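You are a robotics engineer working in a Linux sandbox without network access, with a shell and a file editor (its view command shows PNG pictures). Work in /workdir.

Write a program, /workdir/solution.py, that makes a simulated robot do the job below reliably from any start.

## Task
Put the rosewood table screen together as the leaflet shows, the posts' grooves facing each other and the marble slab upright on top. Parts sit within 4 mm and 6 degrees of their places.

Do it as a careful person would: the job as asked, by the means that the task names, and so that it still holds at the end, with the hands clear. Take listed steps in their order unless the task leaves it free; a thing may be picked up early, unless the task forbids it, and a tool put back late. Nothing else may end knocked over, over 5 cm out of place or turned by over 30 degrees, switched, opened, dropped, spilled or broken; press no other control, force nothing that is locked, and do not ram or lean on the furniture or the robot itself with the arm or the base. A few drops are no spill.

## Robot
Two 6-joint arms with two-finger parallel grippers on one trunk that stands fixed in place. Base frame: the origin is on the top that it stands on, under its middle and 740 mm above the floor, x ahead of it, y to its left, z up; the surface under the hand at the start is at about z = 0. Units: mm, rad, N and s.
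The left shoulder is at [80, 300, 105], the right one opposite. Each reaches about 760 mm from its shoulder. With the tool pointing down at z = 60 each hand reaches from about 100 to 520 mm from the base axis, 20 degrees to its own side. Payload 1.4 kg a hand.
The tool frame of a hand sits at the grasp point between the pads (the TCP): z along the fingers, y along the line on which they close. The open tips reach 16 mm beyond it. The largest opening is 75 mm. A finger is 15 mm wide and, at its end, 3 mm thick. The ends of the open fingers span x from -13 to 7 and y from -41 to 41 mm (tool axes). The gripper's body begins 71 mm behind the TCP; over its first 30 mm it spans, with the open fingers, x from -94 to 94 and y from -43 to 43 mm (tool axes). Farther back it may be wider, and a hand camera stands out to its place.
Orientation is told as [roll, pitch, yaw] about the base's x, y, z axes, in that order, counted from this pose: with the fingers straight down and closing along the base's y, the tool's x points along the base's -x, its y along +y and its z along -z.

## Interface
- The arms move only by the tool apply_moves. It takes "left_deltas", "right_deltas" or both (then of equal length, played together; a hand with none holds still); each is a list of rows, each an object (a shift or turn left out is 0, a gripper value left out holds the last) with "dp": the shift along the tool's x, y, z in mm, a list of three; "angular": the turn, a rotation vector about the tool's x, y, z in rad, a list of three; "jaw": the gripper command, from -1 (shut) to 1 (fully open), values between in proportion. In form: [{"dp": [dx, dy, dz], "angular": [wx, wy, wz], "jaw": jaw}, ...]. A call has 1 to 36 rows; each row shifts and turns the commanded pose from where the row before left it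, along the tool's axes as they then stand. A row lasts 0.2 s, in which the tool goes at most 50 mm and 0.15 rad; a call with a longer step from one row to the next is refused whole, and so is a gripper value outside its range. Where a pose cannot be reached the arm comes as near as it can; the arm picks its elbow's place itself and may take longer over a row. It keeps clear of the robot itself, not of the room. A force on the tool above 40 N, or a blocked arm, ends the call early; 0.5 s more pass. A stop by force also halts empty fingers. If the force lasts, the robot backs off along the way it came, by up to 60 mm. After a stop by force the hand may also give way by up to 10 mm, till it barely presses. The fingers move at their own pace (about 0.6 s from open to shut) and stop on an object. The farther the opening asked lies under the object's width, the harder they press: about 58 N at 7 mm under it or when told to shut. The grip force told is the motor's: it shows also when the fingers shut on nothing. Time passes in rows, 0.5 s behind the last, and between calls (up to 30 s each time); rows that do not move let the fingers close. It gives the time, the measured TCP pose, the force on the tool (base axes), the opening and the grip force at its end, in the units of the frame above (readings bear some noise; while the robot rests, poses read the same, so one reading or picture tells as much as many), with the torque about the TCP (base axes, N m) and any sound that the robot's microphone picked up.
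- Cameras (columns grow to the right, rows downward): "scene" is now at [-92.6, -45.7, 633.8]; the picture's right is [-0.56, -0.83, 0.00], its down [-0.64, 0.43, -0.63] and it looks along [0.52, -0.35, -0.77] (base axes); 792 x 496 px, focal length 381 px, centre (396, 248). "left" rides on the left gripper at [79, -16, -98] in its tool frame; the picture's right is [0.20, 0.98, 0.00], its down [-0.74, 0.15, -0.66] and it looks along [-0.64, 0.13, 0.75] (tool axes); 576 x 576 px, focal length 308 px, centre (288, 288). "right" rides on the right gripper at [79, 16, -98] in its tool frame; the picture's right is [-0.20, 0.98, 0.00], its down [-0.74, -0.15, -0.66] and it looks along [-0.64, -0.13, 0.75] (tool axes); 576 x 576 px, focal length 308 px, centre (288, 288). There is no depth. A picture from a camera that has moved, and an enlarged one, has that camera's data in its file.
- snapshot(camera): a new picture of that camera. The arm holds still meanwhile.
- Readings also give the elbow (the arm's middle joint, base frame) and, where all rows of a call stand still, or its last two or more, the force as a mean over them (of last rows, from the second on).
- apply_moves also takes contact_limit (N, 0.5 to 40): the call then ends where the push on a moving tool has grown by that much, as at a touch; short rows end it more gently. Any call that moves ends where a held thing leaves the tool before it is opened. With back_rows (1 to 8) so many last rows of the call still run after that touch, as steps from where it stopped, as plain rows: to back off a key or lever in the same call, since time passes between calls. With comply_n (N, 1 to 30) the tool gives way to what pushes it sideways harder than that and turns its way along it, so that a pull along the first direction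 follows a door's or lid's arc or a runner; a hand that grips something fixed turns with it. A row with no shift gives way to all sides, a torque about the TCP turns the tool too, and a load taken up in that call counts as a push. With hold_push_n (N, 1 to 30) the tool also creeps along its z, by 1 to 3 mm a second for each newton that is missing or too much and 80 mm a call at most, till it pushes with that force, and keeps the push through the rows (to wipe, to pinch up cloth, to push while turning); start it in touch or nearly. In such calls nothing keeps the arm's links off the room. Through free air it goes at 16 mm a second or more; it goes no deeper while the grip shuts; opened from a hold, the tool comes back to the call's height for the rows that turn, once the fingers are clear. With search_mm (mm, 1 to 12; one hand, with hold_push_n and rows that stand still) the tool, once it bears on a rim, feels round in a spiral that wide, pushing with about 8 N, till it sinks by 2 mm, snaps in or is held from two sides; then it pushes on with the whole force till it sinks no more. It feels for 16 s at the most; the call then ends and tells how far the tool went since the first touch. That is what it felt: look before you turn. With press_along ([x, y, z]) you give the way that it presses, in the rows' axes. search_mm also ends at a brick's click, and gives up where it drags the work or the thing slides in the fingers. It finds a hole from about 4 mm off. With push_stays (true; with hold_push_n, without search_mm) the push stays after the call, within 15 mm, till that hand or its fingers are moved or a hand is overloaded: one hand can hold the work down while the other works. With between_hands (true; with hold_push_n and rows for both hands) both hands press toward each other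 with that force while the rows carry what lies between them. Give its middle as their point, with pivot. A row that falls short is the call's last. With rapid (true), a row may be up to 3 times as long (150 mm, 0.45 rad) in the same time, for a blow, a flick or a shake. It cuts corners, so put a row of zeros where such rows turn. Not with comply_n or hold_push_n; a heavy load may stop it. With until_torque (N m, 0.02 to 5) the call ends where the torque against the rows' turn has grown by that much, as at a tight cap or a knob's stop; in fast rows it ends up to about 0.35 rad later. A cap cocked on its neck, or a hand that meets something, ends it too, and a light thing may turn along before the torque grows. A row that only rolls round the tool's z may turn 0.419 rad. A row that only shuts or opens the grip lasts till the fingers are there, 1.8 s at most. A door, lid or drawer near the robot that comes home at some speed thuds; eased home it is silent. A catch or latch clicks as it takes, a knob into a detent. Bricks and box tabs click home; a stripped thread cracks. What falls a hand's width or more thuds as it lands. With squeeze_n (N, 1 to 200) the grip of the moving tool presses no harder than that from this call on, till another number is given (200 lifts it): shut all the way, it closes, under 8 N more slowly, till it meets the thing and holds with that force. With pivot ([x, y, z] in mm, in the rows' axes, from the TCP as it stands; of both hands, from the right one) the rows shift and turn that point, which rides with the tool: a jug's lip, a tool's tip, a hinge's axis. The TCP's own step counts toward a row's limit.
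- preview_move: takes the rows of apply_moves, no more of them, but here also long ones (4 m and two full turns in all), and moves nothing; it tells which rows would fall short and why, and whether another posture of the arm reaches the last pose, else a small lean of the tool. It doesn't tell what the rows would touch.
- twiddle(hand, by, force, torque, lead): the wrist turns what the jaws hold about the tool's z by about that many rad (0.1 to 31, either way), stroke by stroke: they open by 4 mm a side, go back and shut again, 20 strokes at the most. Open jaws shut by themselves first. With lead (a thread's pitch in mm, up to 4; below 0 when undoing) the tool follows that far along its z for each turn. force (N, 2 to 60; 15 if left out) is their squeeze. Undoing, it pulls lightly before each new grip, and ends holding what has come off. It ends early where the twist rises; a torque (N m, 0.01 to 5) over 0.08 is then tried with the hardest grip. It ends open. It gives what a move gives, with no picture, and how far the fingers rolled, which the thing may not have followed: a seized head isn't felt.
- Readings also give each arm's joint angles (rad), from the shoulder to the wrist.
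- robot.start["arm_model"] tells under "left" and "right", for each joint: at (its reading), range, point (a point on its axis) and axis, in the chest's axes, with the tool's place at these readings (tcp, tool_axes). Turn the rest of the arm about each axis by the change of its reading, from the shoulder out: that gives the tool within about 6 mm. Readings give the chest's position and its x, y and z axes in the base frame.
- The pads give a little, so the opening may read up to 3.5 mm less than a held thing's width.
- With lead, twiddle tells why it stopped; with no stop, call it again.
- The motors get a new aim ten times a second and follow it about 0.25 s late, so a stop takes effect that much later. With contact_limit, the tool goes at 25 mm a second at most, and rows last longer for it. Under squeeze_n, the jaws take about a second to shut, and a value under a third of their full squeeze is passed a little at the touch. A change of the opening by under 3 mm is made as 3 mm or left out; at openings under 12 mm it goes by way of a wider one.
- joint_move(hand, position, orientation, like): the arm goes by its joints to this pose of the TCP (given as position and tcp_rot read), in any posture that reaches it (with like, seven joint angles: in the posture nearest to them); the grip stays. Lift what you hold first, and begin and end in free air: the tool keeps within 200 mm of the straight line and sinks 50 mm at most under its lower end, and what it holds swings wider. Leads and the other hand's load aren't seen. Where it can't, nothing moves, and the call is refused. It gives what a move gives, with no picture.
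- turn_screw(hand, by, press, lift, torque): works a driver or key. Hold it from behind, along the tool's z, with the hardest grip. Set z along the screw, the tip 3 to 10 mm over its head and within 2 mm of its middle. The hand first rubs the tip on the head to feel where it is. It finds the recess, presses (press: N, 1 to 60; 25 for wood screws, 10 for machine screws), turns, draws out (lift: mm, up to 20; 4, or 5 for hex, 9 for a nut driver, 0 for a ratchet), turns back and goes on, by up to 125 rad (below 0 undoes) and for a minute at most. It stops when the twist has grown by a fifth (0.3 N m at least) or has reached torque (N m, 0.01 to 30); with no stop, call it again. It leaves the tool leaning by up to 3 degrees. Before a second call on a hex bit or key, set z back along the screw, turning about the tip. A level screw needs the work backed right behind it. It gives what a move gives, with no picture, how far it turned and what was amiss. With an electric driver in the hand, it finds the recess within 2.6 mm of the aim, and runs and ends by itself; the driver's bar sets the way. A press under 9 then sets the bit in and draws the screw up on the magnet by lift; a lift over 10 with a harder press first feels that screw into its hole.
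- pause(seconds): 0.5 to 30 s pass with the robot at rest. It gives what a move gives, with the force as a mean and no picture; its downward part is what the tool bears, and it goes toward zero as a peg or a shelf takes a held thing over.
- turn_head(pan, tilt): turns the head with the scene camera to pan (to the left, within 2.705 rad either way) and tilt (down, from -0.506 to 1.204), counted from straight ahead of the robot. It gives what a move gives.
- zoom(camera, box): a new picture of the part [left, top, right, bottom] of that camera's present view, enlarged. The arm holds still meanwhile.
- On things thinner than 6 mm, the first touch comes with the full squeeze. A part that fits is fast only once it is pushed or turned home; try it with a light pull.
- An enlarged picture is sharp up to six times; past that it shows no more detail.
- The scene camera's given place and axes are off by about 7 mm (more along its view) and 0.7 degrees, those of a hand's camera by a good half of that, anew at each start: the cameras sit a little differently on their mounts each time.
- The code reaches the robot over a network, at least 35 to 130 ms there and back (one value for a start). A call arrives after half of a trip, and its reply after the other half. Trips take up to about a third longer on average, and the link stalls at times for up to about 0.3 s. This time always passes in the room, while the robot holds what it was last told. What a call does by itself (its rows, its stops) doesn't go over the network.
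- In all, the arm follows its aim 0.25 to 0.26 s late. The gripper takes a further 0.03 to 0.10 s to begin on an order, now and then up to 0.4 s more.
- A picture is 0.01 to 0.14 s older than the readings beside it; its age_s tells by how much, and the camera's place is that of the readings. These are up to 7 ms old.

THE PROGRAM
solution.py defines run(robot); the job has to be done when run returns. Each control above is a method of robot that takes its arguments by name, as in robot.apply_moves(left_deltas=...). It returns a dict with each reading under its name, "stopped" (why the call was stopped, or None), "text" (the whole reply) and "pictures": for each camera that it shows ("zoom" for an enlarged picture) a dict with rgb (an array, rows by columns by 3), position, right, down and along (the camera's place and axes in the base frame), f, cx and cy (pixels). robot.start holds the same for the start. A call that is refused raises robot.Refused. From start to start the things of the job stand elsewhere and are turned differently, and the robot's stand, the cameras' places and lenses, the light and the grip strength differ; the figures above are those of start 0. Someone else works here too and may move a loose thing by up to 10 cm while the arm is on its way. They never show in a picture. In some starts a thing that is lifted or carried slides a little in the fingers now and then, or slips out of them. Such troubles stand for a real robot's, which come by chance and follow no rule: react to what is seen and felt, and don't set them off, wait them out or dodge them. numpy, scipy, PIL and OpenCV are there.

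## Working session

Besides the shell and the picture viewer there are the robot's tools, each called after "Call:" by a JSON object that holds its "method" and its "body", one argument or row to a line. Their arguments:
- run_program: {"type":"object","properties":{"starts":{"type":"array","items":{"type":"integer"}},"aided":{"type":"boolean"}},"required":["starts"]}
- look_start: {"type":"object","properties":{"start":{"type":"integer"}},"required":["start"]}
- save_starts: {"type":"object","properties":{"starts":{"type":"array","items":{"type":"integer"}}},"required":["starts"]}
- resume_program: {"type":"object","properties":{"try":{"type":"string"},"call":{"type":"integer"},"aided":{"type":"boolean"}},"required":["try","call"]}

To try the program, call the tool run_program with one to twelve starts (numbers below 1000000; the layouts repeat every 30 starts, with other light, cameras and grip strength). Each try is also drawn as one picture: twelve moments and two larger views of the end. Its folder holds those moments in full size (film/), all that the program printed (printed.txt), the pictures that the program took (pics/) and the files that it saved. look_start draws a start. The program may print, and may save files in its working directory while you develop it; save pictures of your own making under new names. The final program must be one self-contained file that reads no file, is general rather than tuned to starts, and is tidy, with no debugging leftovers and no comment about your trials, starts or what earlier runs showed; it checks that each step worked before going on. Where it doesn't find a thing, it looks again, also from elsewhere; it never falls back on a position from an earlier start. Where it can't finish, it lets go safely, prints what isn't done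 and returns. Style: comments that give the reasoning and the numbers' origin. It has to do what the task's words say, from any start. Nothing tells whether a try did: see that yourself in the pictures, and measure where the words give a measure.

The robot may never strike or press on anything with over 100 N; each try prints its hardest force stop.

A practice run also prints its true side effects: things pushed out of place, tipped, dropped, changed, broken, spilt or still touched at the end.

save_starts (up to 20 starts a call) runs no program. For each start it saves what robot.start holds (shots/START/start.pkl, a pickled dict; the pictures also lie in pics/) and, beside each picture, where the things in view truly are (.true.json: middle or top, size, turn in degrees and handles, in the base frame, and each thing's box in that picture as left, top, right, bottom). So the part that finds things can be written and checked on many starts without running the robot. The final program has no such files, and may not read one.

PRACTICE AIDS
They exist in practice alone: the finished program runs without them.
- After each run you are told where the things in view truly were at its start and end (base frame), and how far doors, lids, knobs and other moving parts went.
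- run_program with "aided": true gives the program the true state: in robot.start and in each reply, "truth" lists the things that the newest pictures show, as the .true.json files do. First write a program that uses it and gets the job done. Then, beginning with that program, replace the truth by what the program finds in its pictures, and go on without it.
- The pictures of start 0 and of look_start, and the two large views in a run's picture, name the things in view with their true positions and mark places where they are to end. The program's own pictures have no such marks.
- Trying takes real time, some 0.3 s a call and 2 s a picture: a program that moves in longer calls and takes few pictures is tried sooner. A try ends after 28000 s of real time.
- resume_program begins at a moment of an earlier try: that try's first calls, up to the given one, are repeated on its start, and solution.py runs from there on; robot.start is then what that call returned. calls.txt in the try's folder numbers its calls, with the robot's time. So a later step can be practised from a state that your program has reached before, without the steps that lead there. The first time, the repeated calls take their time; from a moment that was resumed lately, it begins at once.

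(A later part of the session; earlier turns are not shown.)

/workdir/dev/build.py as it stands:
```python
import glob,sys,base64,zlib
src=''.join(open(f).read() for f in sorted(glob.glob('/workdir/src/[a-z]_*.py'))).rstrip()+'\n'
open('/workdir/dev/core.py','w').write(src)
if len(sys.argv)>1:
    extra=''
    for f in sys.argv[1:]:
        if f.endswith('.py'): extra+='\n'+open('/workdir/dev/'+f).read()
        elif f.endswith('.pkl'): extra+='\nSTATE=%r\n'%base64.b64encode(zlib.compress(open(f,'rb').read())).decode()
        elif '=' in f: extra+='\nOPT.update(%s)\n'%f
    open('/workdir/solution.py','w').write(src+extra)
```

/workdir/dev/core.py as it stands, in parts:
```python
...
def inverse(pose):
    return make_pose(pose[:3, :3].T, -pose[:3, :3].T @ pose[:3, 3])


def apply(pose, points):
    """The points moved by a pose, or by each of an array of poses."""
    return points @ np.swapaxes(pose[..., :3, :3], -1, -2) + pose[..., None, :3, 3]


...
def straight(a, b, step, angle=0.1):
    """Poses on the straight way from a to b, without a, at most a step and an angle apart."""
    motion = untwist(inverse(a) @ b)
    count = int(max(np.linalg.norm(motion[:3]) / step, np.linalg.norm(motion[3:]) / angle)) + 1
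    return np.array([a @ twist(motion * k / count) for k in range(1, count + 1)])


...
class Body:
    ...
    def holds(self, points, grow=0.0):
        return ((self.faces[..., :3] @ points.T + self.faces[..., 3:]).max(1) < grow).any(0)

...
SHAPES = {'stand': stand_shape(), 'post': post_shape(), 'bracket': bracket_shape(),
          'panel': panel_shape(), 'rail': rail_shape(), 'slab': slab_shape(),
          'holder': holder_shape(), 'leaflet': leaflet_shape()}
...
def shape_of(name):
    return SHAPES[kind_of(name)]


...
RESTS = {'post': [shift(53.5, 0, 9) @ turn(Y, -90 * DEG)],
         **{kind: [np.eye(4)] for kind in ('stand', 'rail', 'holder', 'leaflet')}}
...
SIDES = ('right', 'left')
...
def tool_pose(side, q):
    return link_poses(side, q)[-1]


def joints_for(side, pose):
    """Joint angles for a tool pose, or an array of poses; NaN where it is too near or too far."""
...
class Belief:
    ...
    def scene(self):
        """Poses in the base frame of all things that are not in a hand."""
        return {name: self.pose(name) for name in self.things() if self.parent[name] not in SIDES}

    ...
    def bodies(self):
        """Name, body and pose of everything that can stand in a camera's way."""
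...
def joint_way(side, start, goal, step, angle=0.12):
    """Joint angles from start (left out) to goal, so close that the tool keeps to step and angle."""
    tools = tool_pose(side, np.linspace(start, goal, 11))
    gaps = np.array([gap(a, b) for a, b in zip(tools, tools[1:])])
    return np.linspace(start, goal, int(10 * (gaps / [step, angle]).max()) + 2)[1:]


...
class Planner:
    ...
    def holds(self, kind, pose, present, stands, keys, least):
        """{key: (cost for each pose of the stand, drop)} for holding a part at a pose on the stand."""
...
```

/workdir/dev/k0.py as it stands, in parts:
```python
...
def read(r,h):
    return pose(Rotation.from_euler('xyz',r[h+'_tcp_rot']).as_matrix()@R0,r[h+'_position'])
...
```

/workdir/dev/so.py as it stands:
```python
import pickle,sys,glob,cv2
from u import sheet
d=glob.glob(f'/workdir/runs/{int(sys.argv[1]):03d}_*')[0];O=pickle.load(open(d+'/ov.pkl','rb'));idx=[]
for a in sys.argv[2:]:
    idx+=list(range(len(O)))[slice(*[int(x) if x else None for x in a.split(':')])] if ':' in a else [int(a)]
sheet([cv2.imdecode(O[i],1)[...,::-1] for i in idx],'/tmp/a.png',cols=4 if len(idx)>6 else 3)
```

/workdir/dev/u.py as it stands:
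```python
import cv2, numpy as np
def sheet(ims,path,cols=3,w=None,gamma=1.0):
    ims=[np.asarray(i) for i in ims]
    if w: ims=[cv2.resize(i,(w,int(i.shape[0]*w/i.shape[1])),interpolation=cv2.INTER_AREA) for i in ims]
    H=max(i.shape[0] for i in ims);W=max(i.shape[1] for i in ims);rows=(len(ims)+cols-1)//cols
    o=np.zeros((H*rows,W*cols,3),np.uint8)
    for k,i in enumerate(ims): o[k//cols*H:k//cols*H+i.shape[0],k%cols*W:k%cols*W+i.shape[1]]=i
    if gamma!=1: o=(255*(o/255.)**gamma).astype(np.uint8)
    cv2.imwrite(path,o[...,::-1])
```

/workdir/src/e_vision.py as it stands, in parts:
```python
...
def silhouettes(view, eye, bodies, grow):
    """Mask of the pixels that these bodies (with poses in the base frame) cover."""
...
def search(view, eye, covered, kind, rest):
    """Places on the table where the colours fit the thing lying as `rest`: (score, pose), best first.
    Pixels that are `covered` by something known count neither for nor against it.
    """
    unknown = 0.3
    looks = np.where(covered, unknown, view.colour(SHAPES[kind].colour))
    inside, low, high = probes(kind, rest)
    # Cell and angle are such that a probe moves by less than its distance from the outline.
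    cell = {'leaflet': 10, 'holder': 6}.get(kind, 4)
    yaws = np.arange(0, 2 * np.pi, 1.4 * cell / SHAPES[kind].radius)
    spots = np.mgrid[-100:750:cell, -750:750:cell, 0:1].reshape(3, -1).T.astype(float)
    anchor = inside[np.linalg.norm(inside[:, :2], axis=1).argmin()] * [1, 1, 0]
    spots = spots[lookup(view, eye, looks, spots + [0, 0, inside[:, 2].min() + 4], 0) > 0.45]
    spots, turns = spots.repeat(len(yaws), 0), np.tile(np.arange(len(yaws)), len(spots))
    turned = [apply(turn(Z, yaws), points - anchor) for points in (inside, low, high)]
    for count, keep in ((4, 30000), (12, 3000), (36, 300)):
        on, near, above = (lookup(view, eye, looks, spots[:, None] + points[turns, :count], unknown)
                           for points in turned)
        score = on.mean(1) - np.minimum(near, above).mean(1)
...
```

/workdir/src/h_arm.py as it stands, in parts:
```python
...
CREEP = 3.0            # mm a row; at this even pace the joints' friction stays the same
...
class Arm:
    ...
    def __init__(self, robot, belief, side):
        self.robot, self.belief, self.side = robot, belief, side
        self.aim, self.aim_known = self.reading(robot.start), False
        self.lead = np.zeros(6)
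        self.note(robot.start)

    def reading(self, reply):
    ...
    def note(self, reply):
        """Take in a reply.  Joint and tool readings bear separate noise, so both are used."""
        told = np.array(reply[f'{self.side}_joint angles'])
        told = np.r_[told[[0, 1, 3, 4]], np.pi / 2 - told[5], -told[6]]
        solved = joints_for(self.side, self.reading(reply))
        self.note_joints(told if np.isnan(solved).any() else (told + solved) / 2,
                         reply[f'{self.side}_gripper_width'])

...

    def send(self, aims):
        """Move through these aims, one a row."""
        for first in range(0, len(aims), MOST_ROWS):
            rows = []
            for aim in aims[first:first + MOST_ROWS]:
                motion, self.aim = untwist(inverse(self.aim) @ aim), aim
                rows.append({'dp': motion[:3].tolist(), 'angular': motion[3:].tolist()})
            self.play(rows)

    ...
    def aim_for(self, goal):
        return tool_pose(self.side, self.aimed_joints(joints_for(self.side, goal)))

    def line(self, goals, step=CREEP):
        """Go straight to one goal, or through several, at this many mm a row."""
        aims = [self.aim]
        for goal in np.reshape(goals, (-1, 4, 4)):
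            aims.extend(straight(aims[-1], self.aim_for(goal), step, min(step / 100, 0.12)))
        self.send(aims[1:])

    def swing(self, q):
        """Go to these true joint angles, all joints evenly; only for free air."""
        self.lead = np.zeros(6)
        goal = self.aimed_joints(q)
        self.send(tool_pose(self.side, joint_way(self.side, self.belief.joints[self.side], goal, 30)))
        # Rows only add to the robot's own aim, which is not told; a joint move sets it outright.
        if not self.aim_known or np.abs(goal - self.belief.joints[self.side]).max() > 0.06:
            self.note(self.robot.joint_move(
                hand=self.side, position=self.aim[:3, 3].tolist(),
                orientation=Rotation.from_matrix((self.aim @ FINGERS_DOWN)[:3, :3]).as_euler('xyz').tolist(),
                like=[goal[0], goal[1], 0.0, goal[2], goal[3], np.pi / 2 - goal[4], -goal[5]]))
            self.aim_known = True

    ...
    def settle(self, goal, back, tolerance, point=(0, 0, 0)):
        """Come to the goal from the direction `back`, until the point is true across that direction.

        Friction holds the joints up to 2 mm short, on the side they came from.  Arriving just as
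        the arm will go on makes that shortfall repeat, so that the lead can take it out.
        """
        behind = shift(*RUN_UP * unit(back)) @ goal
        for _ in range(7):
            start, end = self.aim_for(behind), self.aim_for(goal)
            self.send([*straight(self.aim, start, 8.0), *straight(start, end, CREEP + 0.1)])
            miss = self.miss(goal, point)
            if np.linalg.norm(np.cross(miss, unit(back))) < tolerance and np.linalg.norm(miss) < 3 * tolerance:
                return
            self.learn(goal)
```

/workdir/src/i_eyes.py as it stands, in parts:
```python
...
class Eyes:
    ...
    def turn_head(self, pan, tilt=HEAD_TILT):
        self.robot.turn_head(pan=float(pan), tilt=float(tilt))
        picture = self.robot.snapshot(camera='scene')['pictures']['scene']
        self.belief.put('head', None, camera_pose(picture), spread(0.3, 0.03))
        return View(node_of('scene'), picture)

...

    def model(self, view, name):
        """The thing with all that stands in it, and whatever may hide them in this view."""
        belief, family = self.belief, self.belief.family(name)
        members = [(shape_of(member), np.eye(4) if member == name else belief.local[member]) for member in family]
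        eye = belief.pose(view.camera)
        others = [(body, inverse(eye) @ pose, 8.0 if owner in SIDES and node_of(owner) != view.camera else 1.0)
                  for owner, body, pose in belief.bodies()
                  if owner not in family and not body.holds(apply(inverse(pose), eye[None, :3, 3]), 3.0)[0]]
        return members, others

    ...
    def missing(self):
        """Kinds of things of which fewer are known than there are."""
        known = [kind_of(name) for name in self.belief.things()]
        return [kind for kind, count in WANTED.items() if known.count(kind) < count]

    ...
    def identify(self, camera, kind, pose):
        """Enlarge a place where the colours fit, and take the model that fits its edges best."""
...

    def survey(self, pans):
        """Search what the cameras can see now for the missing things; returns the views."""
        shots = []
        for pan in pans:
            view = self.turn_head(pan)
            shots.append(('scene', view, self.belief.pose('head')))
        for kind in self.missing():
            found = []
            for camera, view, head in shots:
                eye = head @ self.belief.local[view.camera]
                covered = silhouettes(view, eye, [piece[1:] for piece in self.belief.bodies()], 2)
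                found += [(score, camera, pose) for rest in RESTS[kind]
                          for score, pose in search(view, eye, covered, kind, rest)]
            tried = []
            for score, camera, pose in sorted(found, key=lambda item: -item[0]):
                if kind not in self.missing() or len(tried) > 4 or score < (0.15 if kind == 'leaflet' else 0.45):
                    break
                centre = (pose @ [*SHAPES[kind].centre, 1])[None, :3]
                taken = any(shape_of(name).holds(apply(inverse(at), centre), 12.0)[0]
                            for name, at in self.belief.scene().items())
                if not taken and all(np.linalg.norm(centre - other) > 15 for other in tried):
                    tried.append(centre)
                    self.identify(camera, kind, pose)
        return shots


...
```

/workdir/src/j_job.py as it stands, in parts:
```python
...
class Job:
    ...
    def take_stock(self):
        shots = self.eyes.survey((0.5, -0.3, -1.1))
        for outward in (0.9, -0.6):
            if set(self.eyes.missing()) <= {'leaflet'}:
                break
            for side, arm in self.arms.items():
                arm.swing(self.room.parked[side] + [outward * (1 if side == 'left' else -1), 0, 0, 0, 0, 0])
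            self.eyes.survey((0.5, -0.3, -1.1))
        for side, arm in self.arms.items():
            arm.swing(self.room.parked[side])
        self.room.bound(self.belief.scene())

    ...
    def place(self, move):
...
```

View /tmp/a.png

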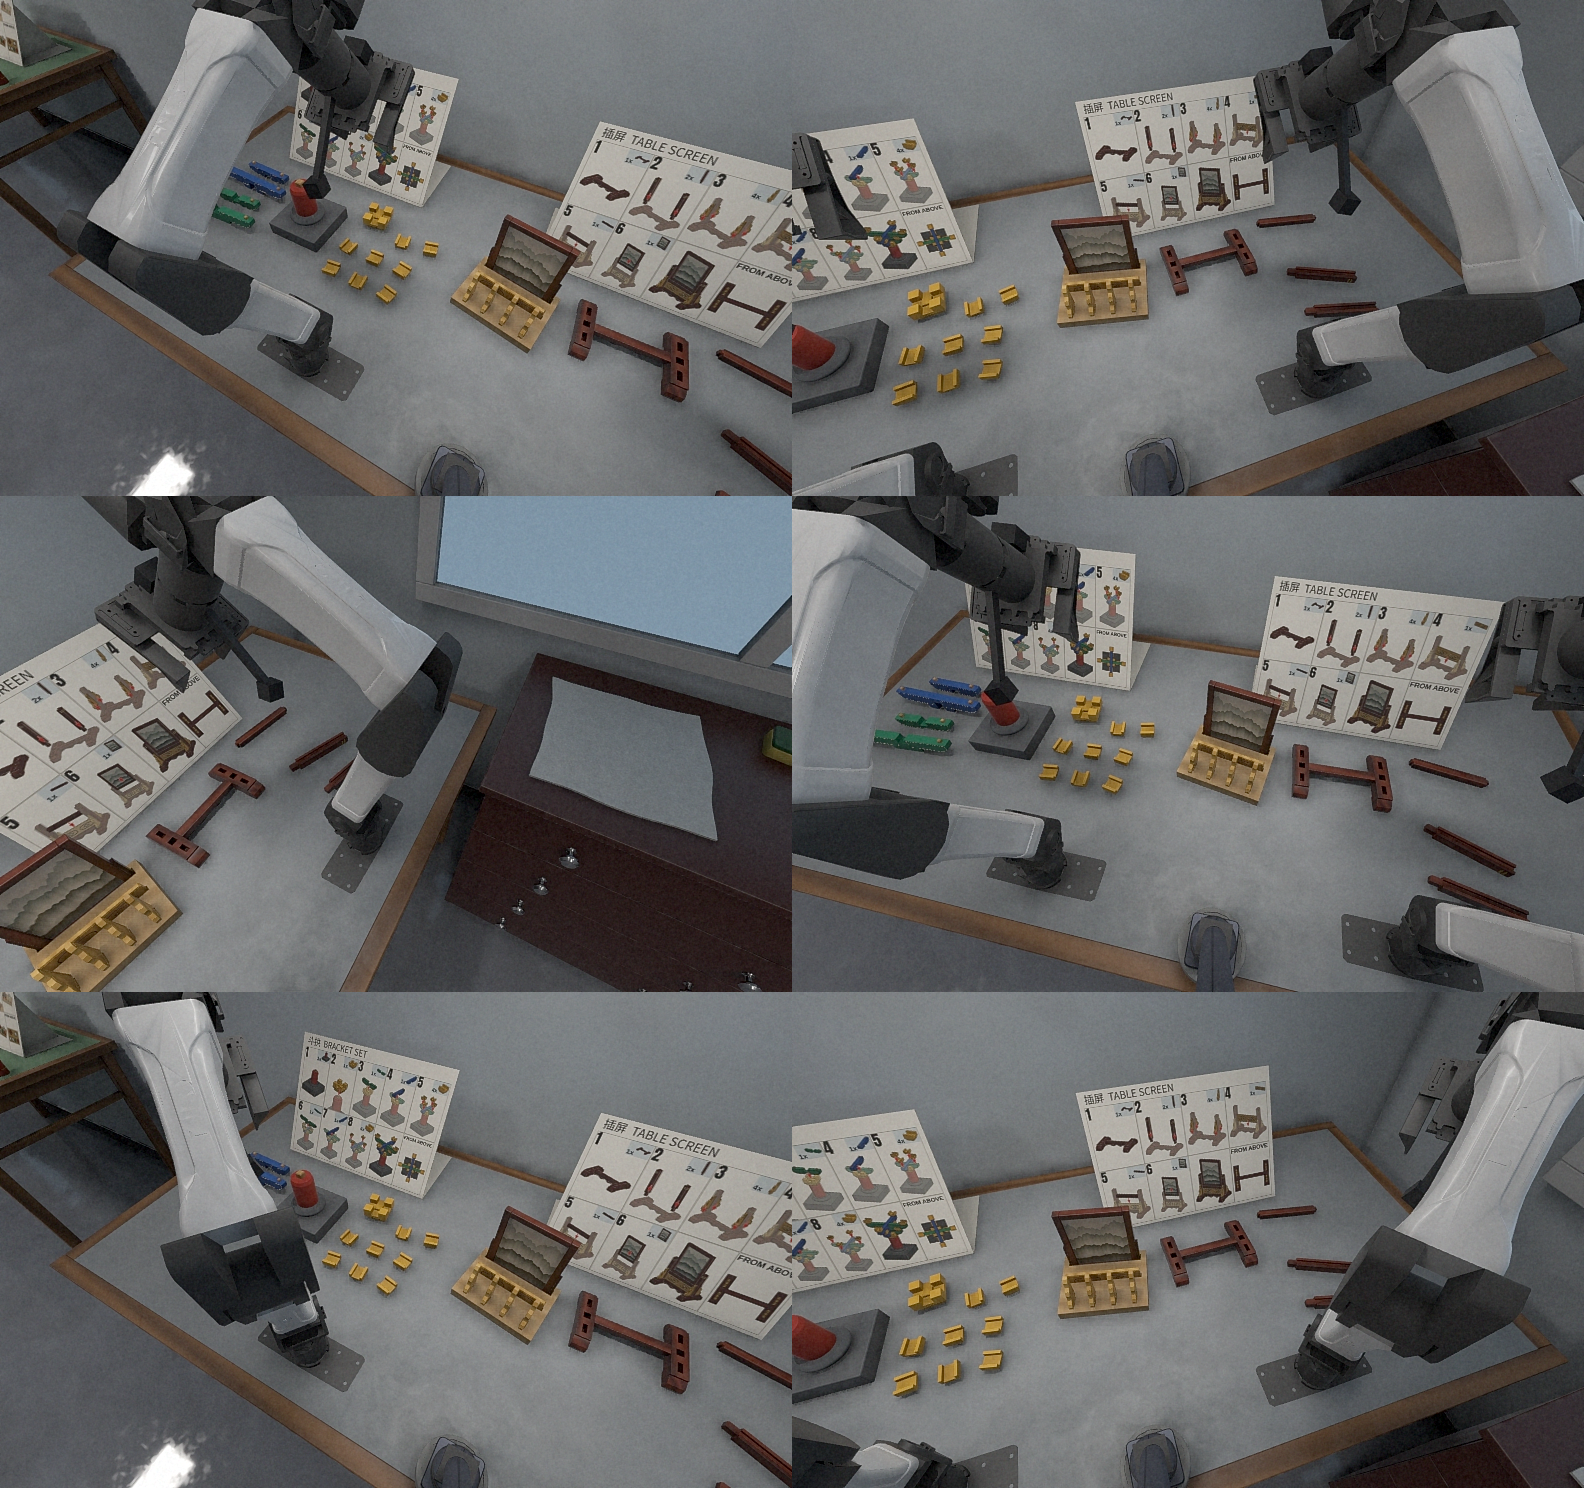

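```bash
cd /workdir/dev; python - <<'E'
import pickle,numpy as np,k0
from core import *
np.set_printoptions(precision=2,suppress=True)
r=pickle.load(open('/workdir/shots/27/start.pkl','rb'))
for h in ('right','left'):
    m=r['arm_model'][h];print(h,{k:(np.array(v['axis']).round(1).tolist(),v['at']) for k,v in m.items() if isinstance(v,dict)} or m)
    print(r[h+'_joint angles'],joints_for(h,k0.read(r,h)))
E
```

```text
right {'at': [0.00995, -0.3543, 0.0, 1.92719, 1.08961, 1.58074, 0.00803], 'range': [[-2.58309, 3.01942], [-1.53589, 2.05949], [0.0, 0.0], [0.03491, 3.05433], [-1.53589, 1.53589], [0.03491, 3.10669], [-2.05949, 2.05949]], 'point': [[60.0, -300.0, -40.9], [80.0, -299.8, 0.0], [80.0, -299.8, 0.0], [-11.6, -300.7, 247.6], [233.5, -298.2, 307.1], [302.7, -297.6, 259.7], [283.9, -298.1, 210.1]], 'axis': [[0.0, 0.0, 1.0], [-0.01, 1.0, 0.0], [0.0, 0.0, 0.0], [-0.01, 1.0, 0.0], [-0.01, 1.0, 0.0], [-0.8873, -0.0089, -0.461], [0.4611, -0.0054, -0.8873]], 'slides': [False, False, False, False, False, False, False], 'tcp': [305.3, -298.9, 73.6], 'tool_axes': [[-0.8874, -0.0008, -0.4611], [0.0017, 1.0, -0.0052], [0.4611, -0.0054, -0.8873]]}
[0.01, -0.354, 0.0, 1.927, 1.089, 1.581, 0.009] [ 0.01 -0.35  1.93  1.09 -0.01 -0.01]
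left {'at': [-1.08333, 0.34959, 0.0, 1.45403, 1.30568, 1.5687, -1.08176], 'range': [[-2.58309, 3.01942], [-1.53589, 2.05949], [0.0, 0.0], [0.03491, 3.05433], [-1.53589, 1.53589], [0.03491, 3.10669], [-2.05949, 2.05949]], 'point': [[60.0, 300.0, -40.9], [69.4, 317.7, 0.0], [69.4, 317.7, 0.0], [111.8, 397.6, 248.1], [229.9, 620.4, 249.9], [249.5, 657.4, 177.2], [231.6, 623.5, 140.7]], 'axis': [[0.0, 0.0, -1.0], [-0.8835, 0.4685, 0.0], [0.0, 0.0, 0.0], [-0.8835, 0.4685, 0.0], [-0.8835, 0.4685, 0.0], [0.4682, 0.883, 0.0322], [-0.017, -0.0274, 0.9995]], 'slides': [False, False, False, False, False, False, False], 'tcp': [189.8, 627.0, 9.0], 'tool_axes': [[-0.9999, -0.0013, -0.017], [-0.0018, 0.9996, 0.0274], [0.017, 0.0274, -0.9995]]}
[-1.084, 0.349, 0.0, 1.454, 1.306, 1.569, -1.082] [ 1.08  0.35  1.46  1.3  -0.   -1.08]
```

```bash
cd /workdir/dev; cat > ed.py <<'E'
def sub(f,*pairs):
    p='/workdir/src/'+f if '/' not in f else f;s=open(p).read()
    for a,b in zip(pairs[::2],pairs[1::2]):
        assert s.count(a)==1,(s.count(a),a)
        s=s.replace(a,b)
    open(p,'w').write(s)
E
python - <<'E'
from ed import sub
sub('h_arm.py',"        self.lead = np.zeros(6)\n        self.note(robot.start)","""        self.lead = np.zeros(6)
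        self.mirror = np.array([-1, 1, 1, 1, -1, -1]) if side == 'left' else np.ones(6)
        self.note(robot.start)""",
"told = np.r_[told[[0, 1, 3, 4]], np.pi / 2 - told[5], -told[6]]","told = self.mirror * np.r_[told[[0, 1, 3, 4]], np.pi / 2 - told[5], -told[6]]",
"""        self.send(tool_pose(self.side, joint_way(self.side, self.belief.joints[self.side], goal, 30)))
""","""        self.send(tool_pose(self.side, joint_way(self.side, self.belief.joints[self.side], goal, 30)), 40.0)
""",
"""            self.note(self.robot.joint_move(""","""            goal *= self.mirror
            self.note(self.robot.joint_move(""",
'''    def send(self, aims):
        """Move through these aims, one a row."""
''','''    def send(self, corners, step):
        """Move the aim straight through these poses, at this many mm a row or less."""
        corners = [self.aim, *corners]
        aims = [aim for a, b in zip(corners, corners[1:]) for aim in straight(a, b, step, min(step / 100, 0.14))]
''',
'''        aims = [self.aim]
        for goal in np.reshape(goals, (-1, 4, 4)):
            aims.extend(straight(aims[-1], self.aim_for(goal), step, min(step / 100, 0.12)))
        self.send(aims[1:])
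''','''        self.send([self.aim_for(goal) for goal in np.reshape(goals, (-1, 4, 4))], step)
''',
'''            start, end = self.aim_for(behind), self.aim_for(goal)
            self.send([*straight(self.aim, start, 8.0), *straight(start, end, CREEP + 0.1)])
''','''            start, end = self.aim_for(behind), self.aim_for(goal)
            self.send([start, *straight(start, end, CREEP + 0.1)], 8.0)
''')
sub('i_eyes.py','''    def survey(self, pans):
        """Search what the cameras can see now for the missing things; returns the views."""
        shots = []
        for pan in pans:
            view = self.turn_head(pan)
            shots.append(('scene', view, self.belief.pose('head')))
''','''    def survey(self):
        """Search what the cameras can see now for the missing things; returns the views."""
        shots = [('scene', self.turn_head(pan), self.belief.pose('head')) for pan in (0.35, -0.7)]
        shots += [(side, self.view(side), None) for side in SIDES]
''',
'''            found = []
            for camera, view, head in shots:
                eye = head @ self.belief.local[view.camera]
                covered = silhouettes(view, eye, [piece[1:] for piece in self.belief.bodies()], 2)
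                found += [(score, camera, pose) for rest in RESTS[kind]
                          for score, pose in search(view, eye, covered, kind, rest)]
            tried = []
            for score, camera, pose in sorted(found, key=lambda item: -item[0]):
                if kind not in self.missing() or len(tried) > 4 or score < (0.15 if kind == 'leaflet' else 0.45):
                    break
                centre = (pose @ [*SHAPES[kind].centre, 1])[None, :3]
                taken = any(shape_of(name).holds(apply(inverse(at), centre), 12.0)[0]
                            for name, at in self.belief.scene().items())
                if not taken and all(np.linalg.norm(centre - other) > 15 for other in tried):
                    tried.append(centre)
                    self.identify(camera, kind, pose)
        return shots
''','''            for camera, view, head in shots[:2] if kind == 'leaflet' else shots:
                if kind in self.missing():
                    self.comb(camera, view, self.eye(view, head), kind)
        return shots

    def eye(self, view, head):
        return self.belief.pose(view.camera) if head is None else head @ self.belief.local[view.camera]

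    def comb(self, camera, view, eye, kind):
        """Try the likeliest places for a kind of thing in one view."""
        covered = silhouettes(view, eye, [piece[1:] for piece in self.around(eye)], 1)
        found = [place for rest in RESTS[kind] for place in search(view, eye, covered, kind, rest)]
        tried = []
        for score, pose in sorted(found, key=lambda place: -place[0]):
            if kind not in self.missing() or len(tried) > 2 or score < (0.15 if kind == 'leaflet' else 0.5):
                break
            centre = (pose @ [*SHAPES[kind].centre, 1])[None, :3]
            taken = any(shape_of(name).holds(apply(inverse(at), centre), 12.0)[0]
                        for name, at in self.belief.scene().items())
            if not taken and all(np.linalg.norm(centre - other) > 15 for other in tried):
                tried.append(centre)
                self.identify(camera, kind, pose)
''',
'''                  for owner, body, pose in belief.bodies()
                  if owner not in family and not body.holds(apply(inverse(pose), eye[None, :3, 3]), 3.0)[0]]
''','''                  for owner, body, pose in self.around(eye) if owner not in family]
''',
'''    def model(self, view, name):''','''    def around(self, eye):
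        """The bodies other than the camera's own housing."""
        return [(owner, body, pose) for owner, body, pose in self.belief.bodies()
                if not body.holds(apply(inverse(pose), eye[None, :3, 3]), 3.0)[0]]

    def model(self, view, name):''')
sub('j_job.py',"self.eyes.survey((0.5, -0.3, -1.1))\n        for outward in (0.9, -0.6):","self.eyes.survey()\n        for outward in (-0.6, 0.9):","self.eyes.survey((0.5, -0.3, -1.1))","self.eyes.survey()")
sub('e_vision.py',"np.mgrid[-100:750:cell, -750:750:cell, 0:1]","np.mgrid[-50:680:cell, -690:690:cell, 0:1]")
E
python build.py dbg.py maxsteps=5
```

```text
(no output)
```

Call:
{"method": "run_program", "body": {
  "starts": [20]
}}

```text
start 20: the program ran to its end; ended at 159 s after 124 calls; force stops 0; side effects: none; picture: runs/011_start20/film.png
truly, at the start (base frame, mm): screen stand middle [357.0, -204.0, 14.0], turned 91.0 degrees; grooved post middle [162.0, -416.0, 9.0], turned 76.0 degrees; grooved post middle [250.0, -424.0, 9.0], turned 67.0 degrees; carved bracket middle [310.0, 91.0, 46.0], turned 169.0 degrees; carved bracket middle [302.0, 52.0, 46.0], turned 169.0 degrees; carved bracket middle [295.0, 12.0, 46.0], turned 169.0 degrees; carved bracket middle [287.0, -27.0, 46.0], turned 169.0 degrees; carved panel middle [345.0, 23.0, 25.0], turned -101.0 degrees; cross rail middle [414.0, -426.0, 8.0], turned -99.0 degrees; marble slab middle [391.0, 14.0, 89.0], turned -101.0 degrees; small block middle [378.0, 275.0, 11.0], turned 10.0 degrees; large cap block middle [413.0, 360.0, 18.0], turned -82.0 degrees; small block middle [388.0, 210.0, 11.0], turned -76.0 degrees; small block middle [306.0, 307.0, 11.0], turned -87.0 degrees; small block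 middle [306.0, 239.0, 11.0], turned -99.0 degrees; small block middle [306.0, 375.0, 11.0], turned -6.0 degrees
truly, at the end (base frame, mm): screen stand middle [321.0, -201.0, 14.0], turned 164.0 degrees; grooved post middle [162.0, -416.0, 9.0], turned 76.0 degrees; grooved post middle [250.0, -424.0, 9.0], turned 67.0 degrees; carved bracket middle [310.0, 91.0, 46.0], turned 169.0 degrees; carved bracket middle [302.0, 52.0, 46.0], turned 169.0 degrees; carved bracket middle [295.0, 12.0, 46.0], turned 169.0 degrees; carved bracket middle [287.0, -27.0, 46.0], turned 169.0 degrees; carved panel middle [345.0, 23.0, 25.0], turned -101.0 degrees; cross rail middle [414.0, -426.0, 8.0], turned -99.0 degrees; marble slab middle [391.0, 14.0, 89.0], turned -101.0 degrees; small block middle [388.0, 210.0, 11.0], turned -76.0 degrees; column plinth middle [328.0, 500.0, 69.0], turned -90.0 degrees; leaflet middle [573.0, -216.0, 133.0], turned -90.0 degrees; slotted holder middle [341.0, 24.0, 11.0], turned -101.0 degrees; leaflet middle [602.0, 500.0, 133.0], turned -90.0 degrees
solution.py:2031: RuntimeWarning: invalid value encountered in arccos
  return f"{m.name}:{m.side[0]} -> {m.seat or (m.goal[:2, 3].round().tolist(), round(np.degrees(np.arctan2(m.goal[1, 0], m.goal[0, 0]))))} tilt {np.degrees(np.arccos(-h[2, 2])):.0f} drop {m.drop}"
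c87 82s plan(10s) stand:r -> ([320.0, -200.0], 165) tilt nan drop 0
c102 119s plan(12s) stand:r -> ([320.0, -200.0], 165) tilt nan drop 0
c118 142s plan(0s) post1:r -> post2 tilt 55 drop 0
EXC Trouble('the post1 is not where it was')
  File "solution.py", line 1943, in step
    self.pick(move)
    ~~~~~~~~~^^^^^^
  File "solution.py", line 1842, in pick
    self.must_see(side, names)
    ~~~~~~~~~~~~~^^^^^^^^^^^^^
  File "solution.py", line 1827, in must_see
    raise Trouble(f'the {name} is not where it was')

end calls 124 pics 72 real 147s sim 159s
```

```bash
cd /workdir/dev; cat ../runs/011_start20/log.txt | cut -c1-170 | grep -v "^ " | head -150; python so.py 11 -16:
```

```text
[2]    swing right [0.01, 0.16, 1.29, 1.43, 0.01, -0.01] err mrad [ 0.1 -4.5 -3.4  2.9  0.5  0.7]
[3]    swing right [0.01, -0.35, 1.4, 1.4, 0.0, 0.0] err mrad [ 0.7  1.9  1.1 -3.9 -0.7  4.4]
[6]    swing left [-0.01, 0.15, 1.34, 1.39, -0.01, 0.01] err mrad [ 2.1 -5.8 -6.1  2.4 -0.3  1. ]
[7]    swing left [-0.01, -0.35, 1.4, 1.4, 0.0, 0.0] err mrad [-5.  -0.   0.3  7.6  8.3  1.4]
[15]   fit 0 c15 s holder id 0.64/0.36 sh0.68 f 1274 [ 6.8  1.8  7.6  0.  -0.3  4.2]
[16]   fit 1 c16 s leaflet1 id 0.84 sh0.74 f 752 [-3.8  2.4  0.1 -0.   0.   1.6]
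[19]   fit 2 c19 s leaflet2 id 0.58 sh0.61 f 948 [ 6.   9.3  1.6  0.  -0.1  1.8]
[22]   fit 3 c22 s stand id 0.76 sh1.00 f 1639 [ 8.7  4.7  0.3 -0.1  0.  -0.2]
[23]   fit 4 c23 s rail id 0.83/0.25/0.28 sh0.86 f 1763 [ 3.8  2.2 -0.1 -0.  -0.   0.3]
[24]   fit 5 c24 s post1 id 0.54/0.60 sh1.00 f 1753 [ -0.3  -3.1 -11.2  -3.4  -0.1   0. ]
[27]   fit 6 c27 s post2 id 0.21/0.33 sh0.14 f 1763 [-0.   3.6  2.9 -5.7 -0.   0. ]
[30]   fit 7 c30 s post2 id 0.18/0.26 sh1.00 f 1430 [  0.1 -39.   13.4  -3.7  -0.    0. ]
[31]   fit 8 c31 s post2 id 0.15/0.26 sh1.00 f 1763 [  0.1 -11.    5.8   5.   -0.    0. ]
[32]   fit 9 c32 s post2 id 0.13/0.26 sh1.00 f 1479 [  0.2 -36.9  25.1  -8.2   0.    0. ]
[33]   fit 10 c33 r post2 id 0.12/0.21 sh1.00 f 1544 [-3.2 17.6 -0.5 -0.3  0.6 -0.2]
[34]   fit 11 c34 r post2 id 0.17/0.17 sh1.00 f 1544 [-3.3 -4.   3.  -1.2 -0.1 -0.2]
[35]   fit 12 c35 l post2 id 0.12/0.09 sh0.60 f 1335 [-18.6  -0.8  20.4  -4.9   2.1  -1.3]
[36]   fit 13 c36 l post2 id 0.41/0.27 sh0.46 f 1544 [-5.7 -8.  -1.8 -5.  -0.7  1.3]
[37]   fit 14 c37 l post2 id 0.10/0.10 sh1.00 f 1366 [ -5.7  21.4 -16.2   2.1   0.    0.3]
[38]    swing right [0.61, -0.35, 1.4, 1.4, 0.0, 0.0] err mrad [ 9.   3.1 -0.  -3.9 -6.7 -2. ]
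[39]    swing left [-0.61, -0.35, 1.4, 1.4, 0.0, 0.0] err mrad [-17.2   3.   -1.8  -2.1  16.1  10.5]
[48]   fit 15 c48 s post2 id 0.16/0.17 sh1.00 f 1763 [-0.1  4.9  9.1 -0.9  0.  -0. ]
[49]   fit 16 c49 s post2 id 0.12/0.17 sh1.00 f 1753 [  0.1 -26.1   9.4   2.1   0.   -0. ]
[50]   fit 17 c50 s post2 id 0.16/0.16 sh1.00 f 1763 [ 0.  12.7 -5.2  1.7 -0.   0. ]
[53]   fit 18 c53 s post2 id 0.25/0.28 sh1.00 f 1442 [  0.1 -31.8   0.3   0.6  -0.    0. ]
[54]   fit 19 c54 s post2 id 0.11/0.13 sh1.00 f 1753 [  0.1 -36.6  22.9  -8.3  -0.    0. ]
[55]   fit 20 c55 s post2 id 0.14/0.26 sh1.00 f 1753 [ -0.  -18.3   6.7   0.7   0.    0. ]
[56]   fit 21 c56 r post2 id 0.24/0.24 sh1.00 f 1544 [ 0.9  1.1 -2.9  0.  -0.1 -1. ]
[57]   fit 22 c57 r post2 id 0.11/0.10 sh0.81 f 1531 [-39.3   1.5  33.1  -2.3   3.7  -0.2]
[58]   fit 23 c58 r post2 id 0.11/0.20 sh0.88 f 1531 [ -0.7  10.3 -22.2  -0.    0.3   0.3]
[59]   fit 24 c59 l post2 id 0.07/0.10 sh1.00 f 1544 [ -1.3 -12.   35.3  -0.6   1.3   0.4]
[60]   fit 25 c60 l post2 id 0.10/0.10 sh1.00 f 1544 [-8.9  6.9 13.9 -0.2 -1.3  0.1]
[61]   fit 26 c61 l post2 id 0.07/0.11 sh1.00 f 1544 [-7.1  1.5 -6.8 -3.2  0.2  0.4]
[62]    swing right [-0.89, -0.35, 1.4, 1.4, 0.0, 0.0] err mrad [-11.1   5.   -6.    3.    8.3   1.3]
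[63]    swing left [0.89, -0.35, 1.4, 1.4, 0.0, 0.0] err mrad [ 7.5  1.9  0.3  0.8 -6.  -2.6]
[74]   fit 27 c74 s post2 id 0.29/0.22 sh1.00 f 1753 [-0.1 13.9 -0.8  0.5  0.   0. ]
[77]   fit 28 c77 s post2 id 0.18/0.14 sh1.00 f 1429 [  0.1  23.8 -12.   -7.5  -0.   -0. ]
[78]   fit 29 c78 s post2 id 0.14/0.14 sh1.00 f 1763 [ -0.2 -40.  -13.   -8.    0.    0. ]
[79]   fit 30 c79 s post2 id 0.11/0.17 sh1.00 f 1531 [  0.1 -39.3  16.1  -8.8  -0.    0. ]
[80]   fit 31 c80 r post2 id 0.18/0.13 sh0.97 f 1316 [ -7.3 -26.   -0.5  -0.2  -1.3  -0.1]
[81]   fit 32 c81 r post2 id 0.18/0.09 sh1.00 f 1356 [-4.3 -7.2  2.3 -1.1 -0.6 -0.1]
[82]   fit 33 c82 r post2 id 0.16/0.16 sh1.00 f 1505 [ -5.7  27.2 -17.7   4.9   1.   -0.2]
[83]   fit 34 c83 l post2 id 0.07/0.15 sh0.48 f 1161 [-0.8 11.4  7.3 20.3  0.   0.4]
[84]   fit 35 c84 l post2 id 0.08/0.09 sh1.00 f 987 [ 9.2 12.1 -6.2 -1.3  0.  -1.8]
[85]   fit 36 c85 l post2 id 0.10/0.09 sh0.81 f 1531 [ -1.8 -50.9 -11.    7.3  -0.6   2.2]
[86]    swing right [0.01, -0.35, 1.4, 1.4, 0.0, 0.0] err mrad [-2.7  1.1 -6.1  2.5  1.7  2.2]
[87]    swing left [-0.01, -0.35, 1.4, 1.4, 0.0, 0.0] err mrad [-0.8 -3.5 -0.7  1.2  2.5  0.7]
[87]   at holder [335.8  21.9  10.4] rel [339.2  21.2  -0.    0.    0.  -11.2]
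[87]   at bracket1 [280.7 -28.4  45.2] rel [-48.  -60.   20.8   0.    0.    0. ]
[87]   at bracket2 [288.5  10.9  45.2] rel [-48.  -20.   20.8   0.    0.    0. ]
[87]   at bracket3 [296.3  50.1  45.2] rel [-48.   20.   20.8   0.    0.    0. ]
[87]   at bracket4 [304.1  89.3  45.2] rel [-48.   60.   20.8   0.    0.    0. ]
[87]   at panel [339.3  21.2  25.2] rel [ 0.  0.  6.  0.  0. 90.]
[87]   at slab [384.8  12.1  88.5] rel [46.4  0.   6.   0.   0.  90. ]
[87]   at leaflet1 [ 581.8 -219.4  132.5] rel [ 485.3 -217.9   -0.     0.     0.   -90.9]
[87]   at leaflet2 [610.7 489.6 132.5] rel [514.2 490.2   0.   -0.   -0.  -90.4]
[87]   at stand [ 348.9 -207.    13.8] rel [ 348.9 -207.     0.    -0.     0.    90.9]
[87]   at rail [ 404.  -429.4    8. ] rel [ 404.  -429.4   -0.    -0.     0.    80.4]
[87]   at post1 [ 240.  -425.7    9. ] rel [ 260.8 -376.4    9.    52.2  -78.6   52.2]
[87] ## c87 82s plan(10s) stand:r -> ([320.0, -200.0], 165) tilt nan drop 0
[87] ways [array([ 0.,  0., 40.]), None, None, array([ 0.,  0., 40.])]
[88]    swing right [0.07, 0.02, 1.73, 0.99, 0.61, 1.35] err mrad [ 5.2  6.6 -2.1 -2.2  4.5  4.6]
[89]   fit 37 c89 r holder True 0.56/0.57 sh0.62 f 308 [ 3.7  7.1 -4.  -0.2  2.4 -0.9]
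[89]   fit 38 c89 r stand True 0.73/0.73 sh0.50 f 308 [ 0.7 -1.3  0.7 -0.1  0.1  0.1]
[90]    swing right [-0.74, -0.64, 2.55, 0.62, 0.8, 1.86] err mrad [-3.9 -6.6  6.5 -7.   6.4  1.2]
[91]   fit 39 c91 r stand True 0.71/0.71 sh0.40 f 308 [ 1.9 -1.8 -6.   0.5  0.2 -0.1]
[91]   fit 40 c91 r rail True 0.77/0.77 sh0.60 f 308 [-0.7 -1.  -0.2  0.  -0.   0.1]
[91]   fit 41 c91 r post1 True 0.78/0.78 sh0.31 f 308 [ 0.  -0.2 -0.2 -0.  -0.  -0. ]
[92]    swing right [-0.73, -0.59, 2.15, 0.97, 0.79, 1.85] err mrad [  1.5   5.  -15.1   7.5   0.1   0.3]
[93]    swing right [0.95, -0.36, 2.49, 1.08, -0.87, 1.74] err mrad [ 7.   3.3  0.3  7.3 -8.1 -3.3]
[94]   fit 42 c94 r holder None 0.93/0.94 sh0.05 f 308 [-0.3  9.5 12.   1.4 -1.1  0.9]
[94]   fit 43 c94 r stand True 0.83/0.83 sh0.85 f 308 [ 6.4 -5.  10.5 -1.6 -1.3  0.8]
[94]   fit 44 c94 r rail True 0.84/0.84 sh1.00 f 308 [ 0.4 -1.2 -1.2  0.  -0.3  0.4]
[94]   fit 45 c94 r post1 True 0.69/0.70 sh0.89 f 308 [ 0.4  0.1  1.   0.1  0.1 -0.1]
[95]    swing right [0.93, -0.35, 2.11, 1.19, -0.86, 1.76] err mrad [  2.9   1.2 -13.7   7.1  -3.2  -3.3]
[96]    swing right [0.57, -0.66, 2.69, 0.14, 0.45, -1.3] err mrad [-0.5  1.7  2.4 -4.3  2.8  3.4]
[97]   fit 46 c97 r holder True 0.63/0.63 sh0.64 f 308 [ 0.9 -4.6 -4.2 -0.3  0.8 -0.9]
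[97]   fit 47 c97 r stand None 0.42/0.42 sh0.28 f 308 [-0.8  0.  -0.2  0.  -0.  -0.1]
[98]    swing right [0.58, -0.55, 2.23, 0.58, 0.44, -1.29] err mrad [  3.8   9.8 -19.3  11.5  -4.   -2.1]
[99]    swing right [0.97, -0.19, 2.04, 1.15, -0.8, -1.74] err mrad [  3.8   6.9 -10.    7.8  -4.8  -4.1]
[100]   fit 48 c100 r holder None 0.51/0.62 sh0.06 f 308 [-12.2  -4.9  -1.7  -0.3   0.2   2.6]
[100]   fit 49 c100 r stand True 0.72/0.72 sh0.98 f 308 [-3.3  0.   1.3 -0.   0.3 -0.1]
[100]   fit 50 c100 r rail True 0.76/0.76 sh0.76 f 308 [ 0.1 -0.9 -0.1  0.  -0.   0.5]
[100]   fit 51 c100 r post1 True 0.60/0.60 sh1.00 f 308 [-0.4 -0.2 -0.2  0.2 -0.1  0.1]
[101]    swing right [-0.69, -0.01, 2.09, 1.17, 0.98, -1.16] err mrad [-3.5  6.2  7.3  3.2  9.9 -3.6]
[102]   fit 52 c102 r holder True 0.64/0.64 sh0.63 f 308 [-3.1  1.1 -1.8 -0.2  0.   0.1]
[102]   fit 53 c102 r stand True 0.72/0.72 sh0.95 f 308 [ 0.1  0.7  0.   0.  -0.  -0.2]
[102]   fit 54 c102 r rail True 0.84/0.87 sh0.26 f 308 [-0.   0.4 -0.   0.  -0.  -0.1]
[102]   at holder [341.7  22.5  10.4] rel [345.2  21.8  -0.    0.    0.  -11.1]
[102]   at bracket1 [286.8 -27.9  45.1] rel [-48.  -60.   20.8   0.    0.    0. ]
[102]   at bracket2 [294.5  11.4  45.1] rel [-48.  -20.   20.8   0.    0.    0. ]
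[102]   at bracket3 [302.2  50.6  45.1] rel [-48.   20.   20.8   0.    0.    0. ]
[102]   at bracket4 [309.9  89.9  45.2] rel [-48.   60.   20.8   0.    0.    0. ]
[102]   at panel [345.2  21.8  25.2] rel [ 0.  0.  6.  0.  0. 90.]
[102]   at slab [390.7  12.9  88.4] rel [46.4  0.   6.   0.   0.  90. ]
[102]   at leaflet1 [ 588.9 -217.9  132.5] rel [ 492.4 -216.8   -0.     0.     0.   -90.6]
[102]   at leaflet2 [612.2 498.1 132.5] rel [515.7 498.1   0.1  -0.   -0.  -90. ]
[102]   at stand [ 356.2 -205.7   13.9] rel [ 356.2 -205.7    0.1   -0.    -0.    91.1]
[102]   at rail [ 413.2 -428.4    7.9] rel [ 413.2 -428.4   -0.1    0.    -0.    81.1]
[102]   at post1 [ 248.6 -425.     9. ] rel [ 269.1 -375.5    9.    52.5  -78.5   52.5]
[102] ## c102 119s plan(12s) stand:r -> ([320.0, -200.0], 165) tilt nan drop 0
[102] ways [array([ 0.,  0., 40.]), None, None, array([ 0.,  0., 40.])]
[103]    jaw 33.6 -> 34.2
[104]    swing right [0.18, 0.14, 1.91, 1.09, -0.0, -1.73] err mrad [  8.7   3.1  -9.   -0.8  -5.5 -12.1]
[105]   fit 55 c105 r stand True 0.74/0.74 sh0.66 f 406 [ 0.6  0.6  0.8 -0.  -0.1  0.2]
[106]    line to [ 356.2 -202.    47.4] miss [-2.6  0.4 -5.2] F [0.2 0.6 1.5] w 34.2
[107]   fit 56 c107 r stand True 0.75/0.75 sh0.64 f 387 [ 0.8 -0.6  0.7 -0.2 -0.1  0.1]
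[108]     learn miss [-1.5  0.8 -4.3] lead [0. 0. 0. 0. 0. 0.]
[109]     learn miss [-1.3 -0.3  0. ] lead [ 5.5  6.6  9.4 -9.6 -3.8 -2.8]
[110]    settled [0.8 0.1 1.5] rot [-0.2 -0.1  0.1] F [ 0.8 -1.1  0.8]
[111]    line to [ 356.3 -201.5   25.4] miss [1.2 0.1 0. ] F [ 0.6 -0.4  1.1] w 34.2
[112]    jaw 0.0 -> 17.7
[113]    line to [ 317.3 -199.3   24.9] miss [-0.   1.3 -0. ] F [-1.2 -1.7  0.9] w 17.7
[114]    line to [ 317.3 -200.6   24.9] miss [-0.5  0.  -0.1] F [2.2 0.  3.4] w 17.7
[115]    jaw 33.6 -> 33.6
[116]    line to [ 317.3 -200.6   44.9] miss [4.4 2.  8. ] F [-0.5 -0.4 -0.8] w 33.6
[117]    line to [ 317.3 -200.6   64.9] miss [3.9 1.7 8.4] F [ 0.3 -0.2 -1.3] w 33.6
[118]   fit 57 c118 r stand True 0.66/0.66 sh0.66 f 367 [-0.1  0.9  1.9 -0.1  0.  -0.2]
[118]   at holder [342.2  23.   10.4] rel [345.7  22.3  -0.    0.    0.  -11. ]
[118]   at bracket1 [287.4 -27.5  45.1] rel [-48.  -60.   20.8   0.    0.    0. ]
[118]   at bracket2 [295.   11.8  45.1] rel [-48.  -20.   20.8   0.    0.    0. ]
[118]   at bracket3 [302.7  51.1  45.1] rel [-48.   20.   20.8   0.    0.    0. ]
[118]   at bracket4 [310.3  90.3  45.2] rel [-48.   60.   20.8   0.    0.    0. ]
[118]   at panel [345.7  22.3  25.2] rel [ 0.  0.  6.  0.  0. 90.]
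[118]   at slab [391.3  13.4  88.4] rel [46.4  0.   6.   0.   0.  90. ]
[118]   at leaflet1 [ 589.7 -217.2  132.5] rel [ 493.2 -216.2   -0.     0.     0.   -90.5]
[118]   at leaflet2 [612.1 499.2 132.5] rel [515.5 499.1   0.1  -0.   -0.  -90. ]
[118]   at stand [ 320.5 -202.3   13.8] rel [ 320.5 -202.3    0.     0.     0.   163.9]
[118]   at rail [ 414.1 -427.8    7.9] rel [ 414.1 -427.8   -0.1    0.    -0.    81.1]
[118]   at post1 [ 249.6 -424.6    9. ] rel [ 270.  -375.2    9.    52.5  -78.5   52.5]
[118] ## c118 142s plan(0s) post1:r -> post2 tilt 55 drop 0
[118] ways [array([ 0.,  0., 40.]), array([0., 0., 8.]), array([ 0.,  0., 16.]), array([-34.1,   9.8,  53.3])]
[119]    jaw 36 -> 36.6
[120]    swing right [0.29, 0.16, 1.76, 1.24, -0.01, -0.56] err mrad [ 0.4 -7.7 -9.8  5.  -0.1 -1. ]
[121]    swing right [-1.08, 0.28, 2.0, 1.27, 0.46, -0.78] err mrad [ -0.2   0.2  16.2  -0.1   6.9 -10.2]
[122]   fit 58 c122 r post1 True 0.51/0.46 sh1.00 f 573 [-1.2  2.   1.4 -0.4  0.2 -0.5]
[123]    line to [ 245.5 -432.6   46.7] miss [-0.8  1.4 -2.2] F [ 1.8 -1.   1.2] w 36.6
[124]   fit 59 c124 r post1 False 0.42/0.36 sh0.93 f 535 [-0.   0.6 -0.1  0.1 -0.  -0.2]
[124] ## EXC Trouble('the post1 is not where it was')
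[124] Traceback (most recent call last):
<run_path>.Trouble: the post1 is not where it was

[124] ## end calls 124 pics 72 real 147s sim 159s
```

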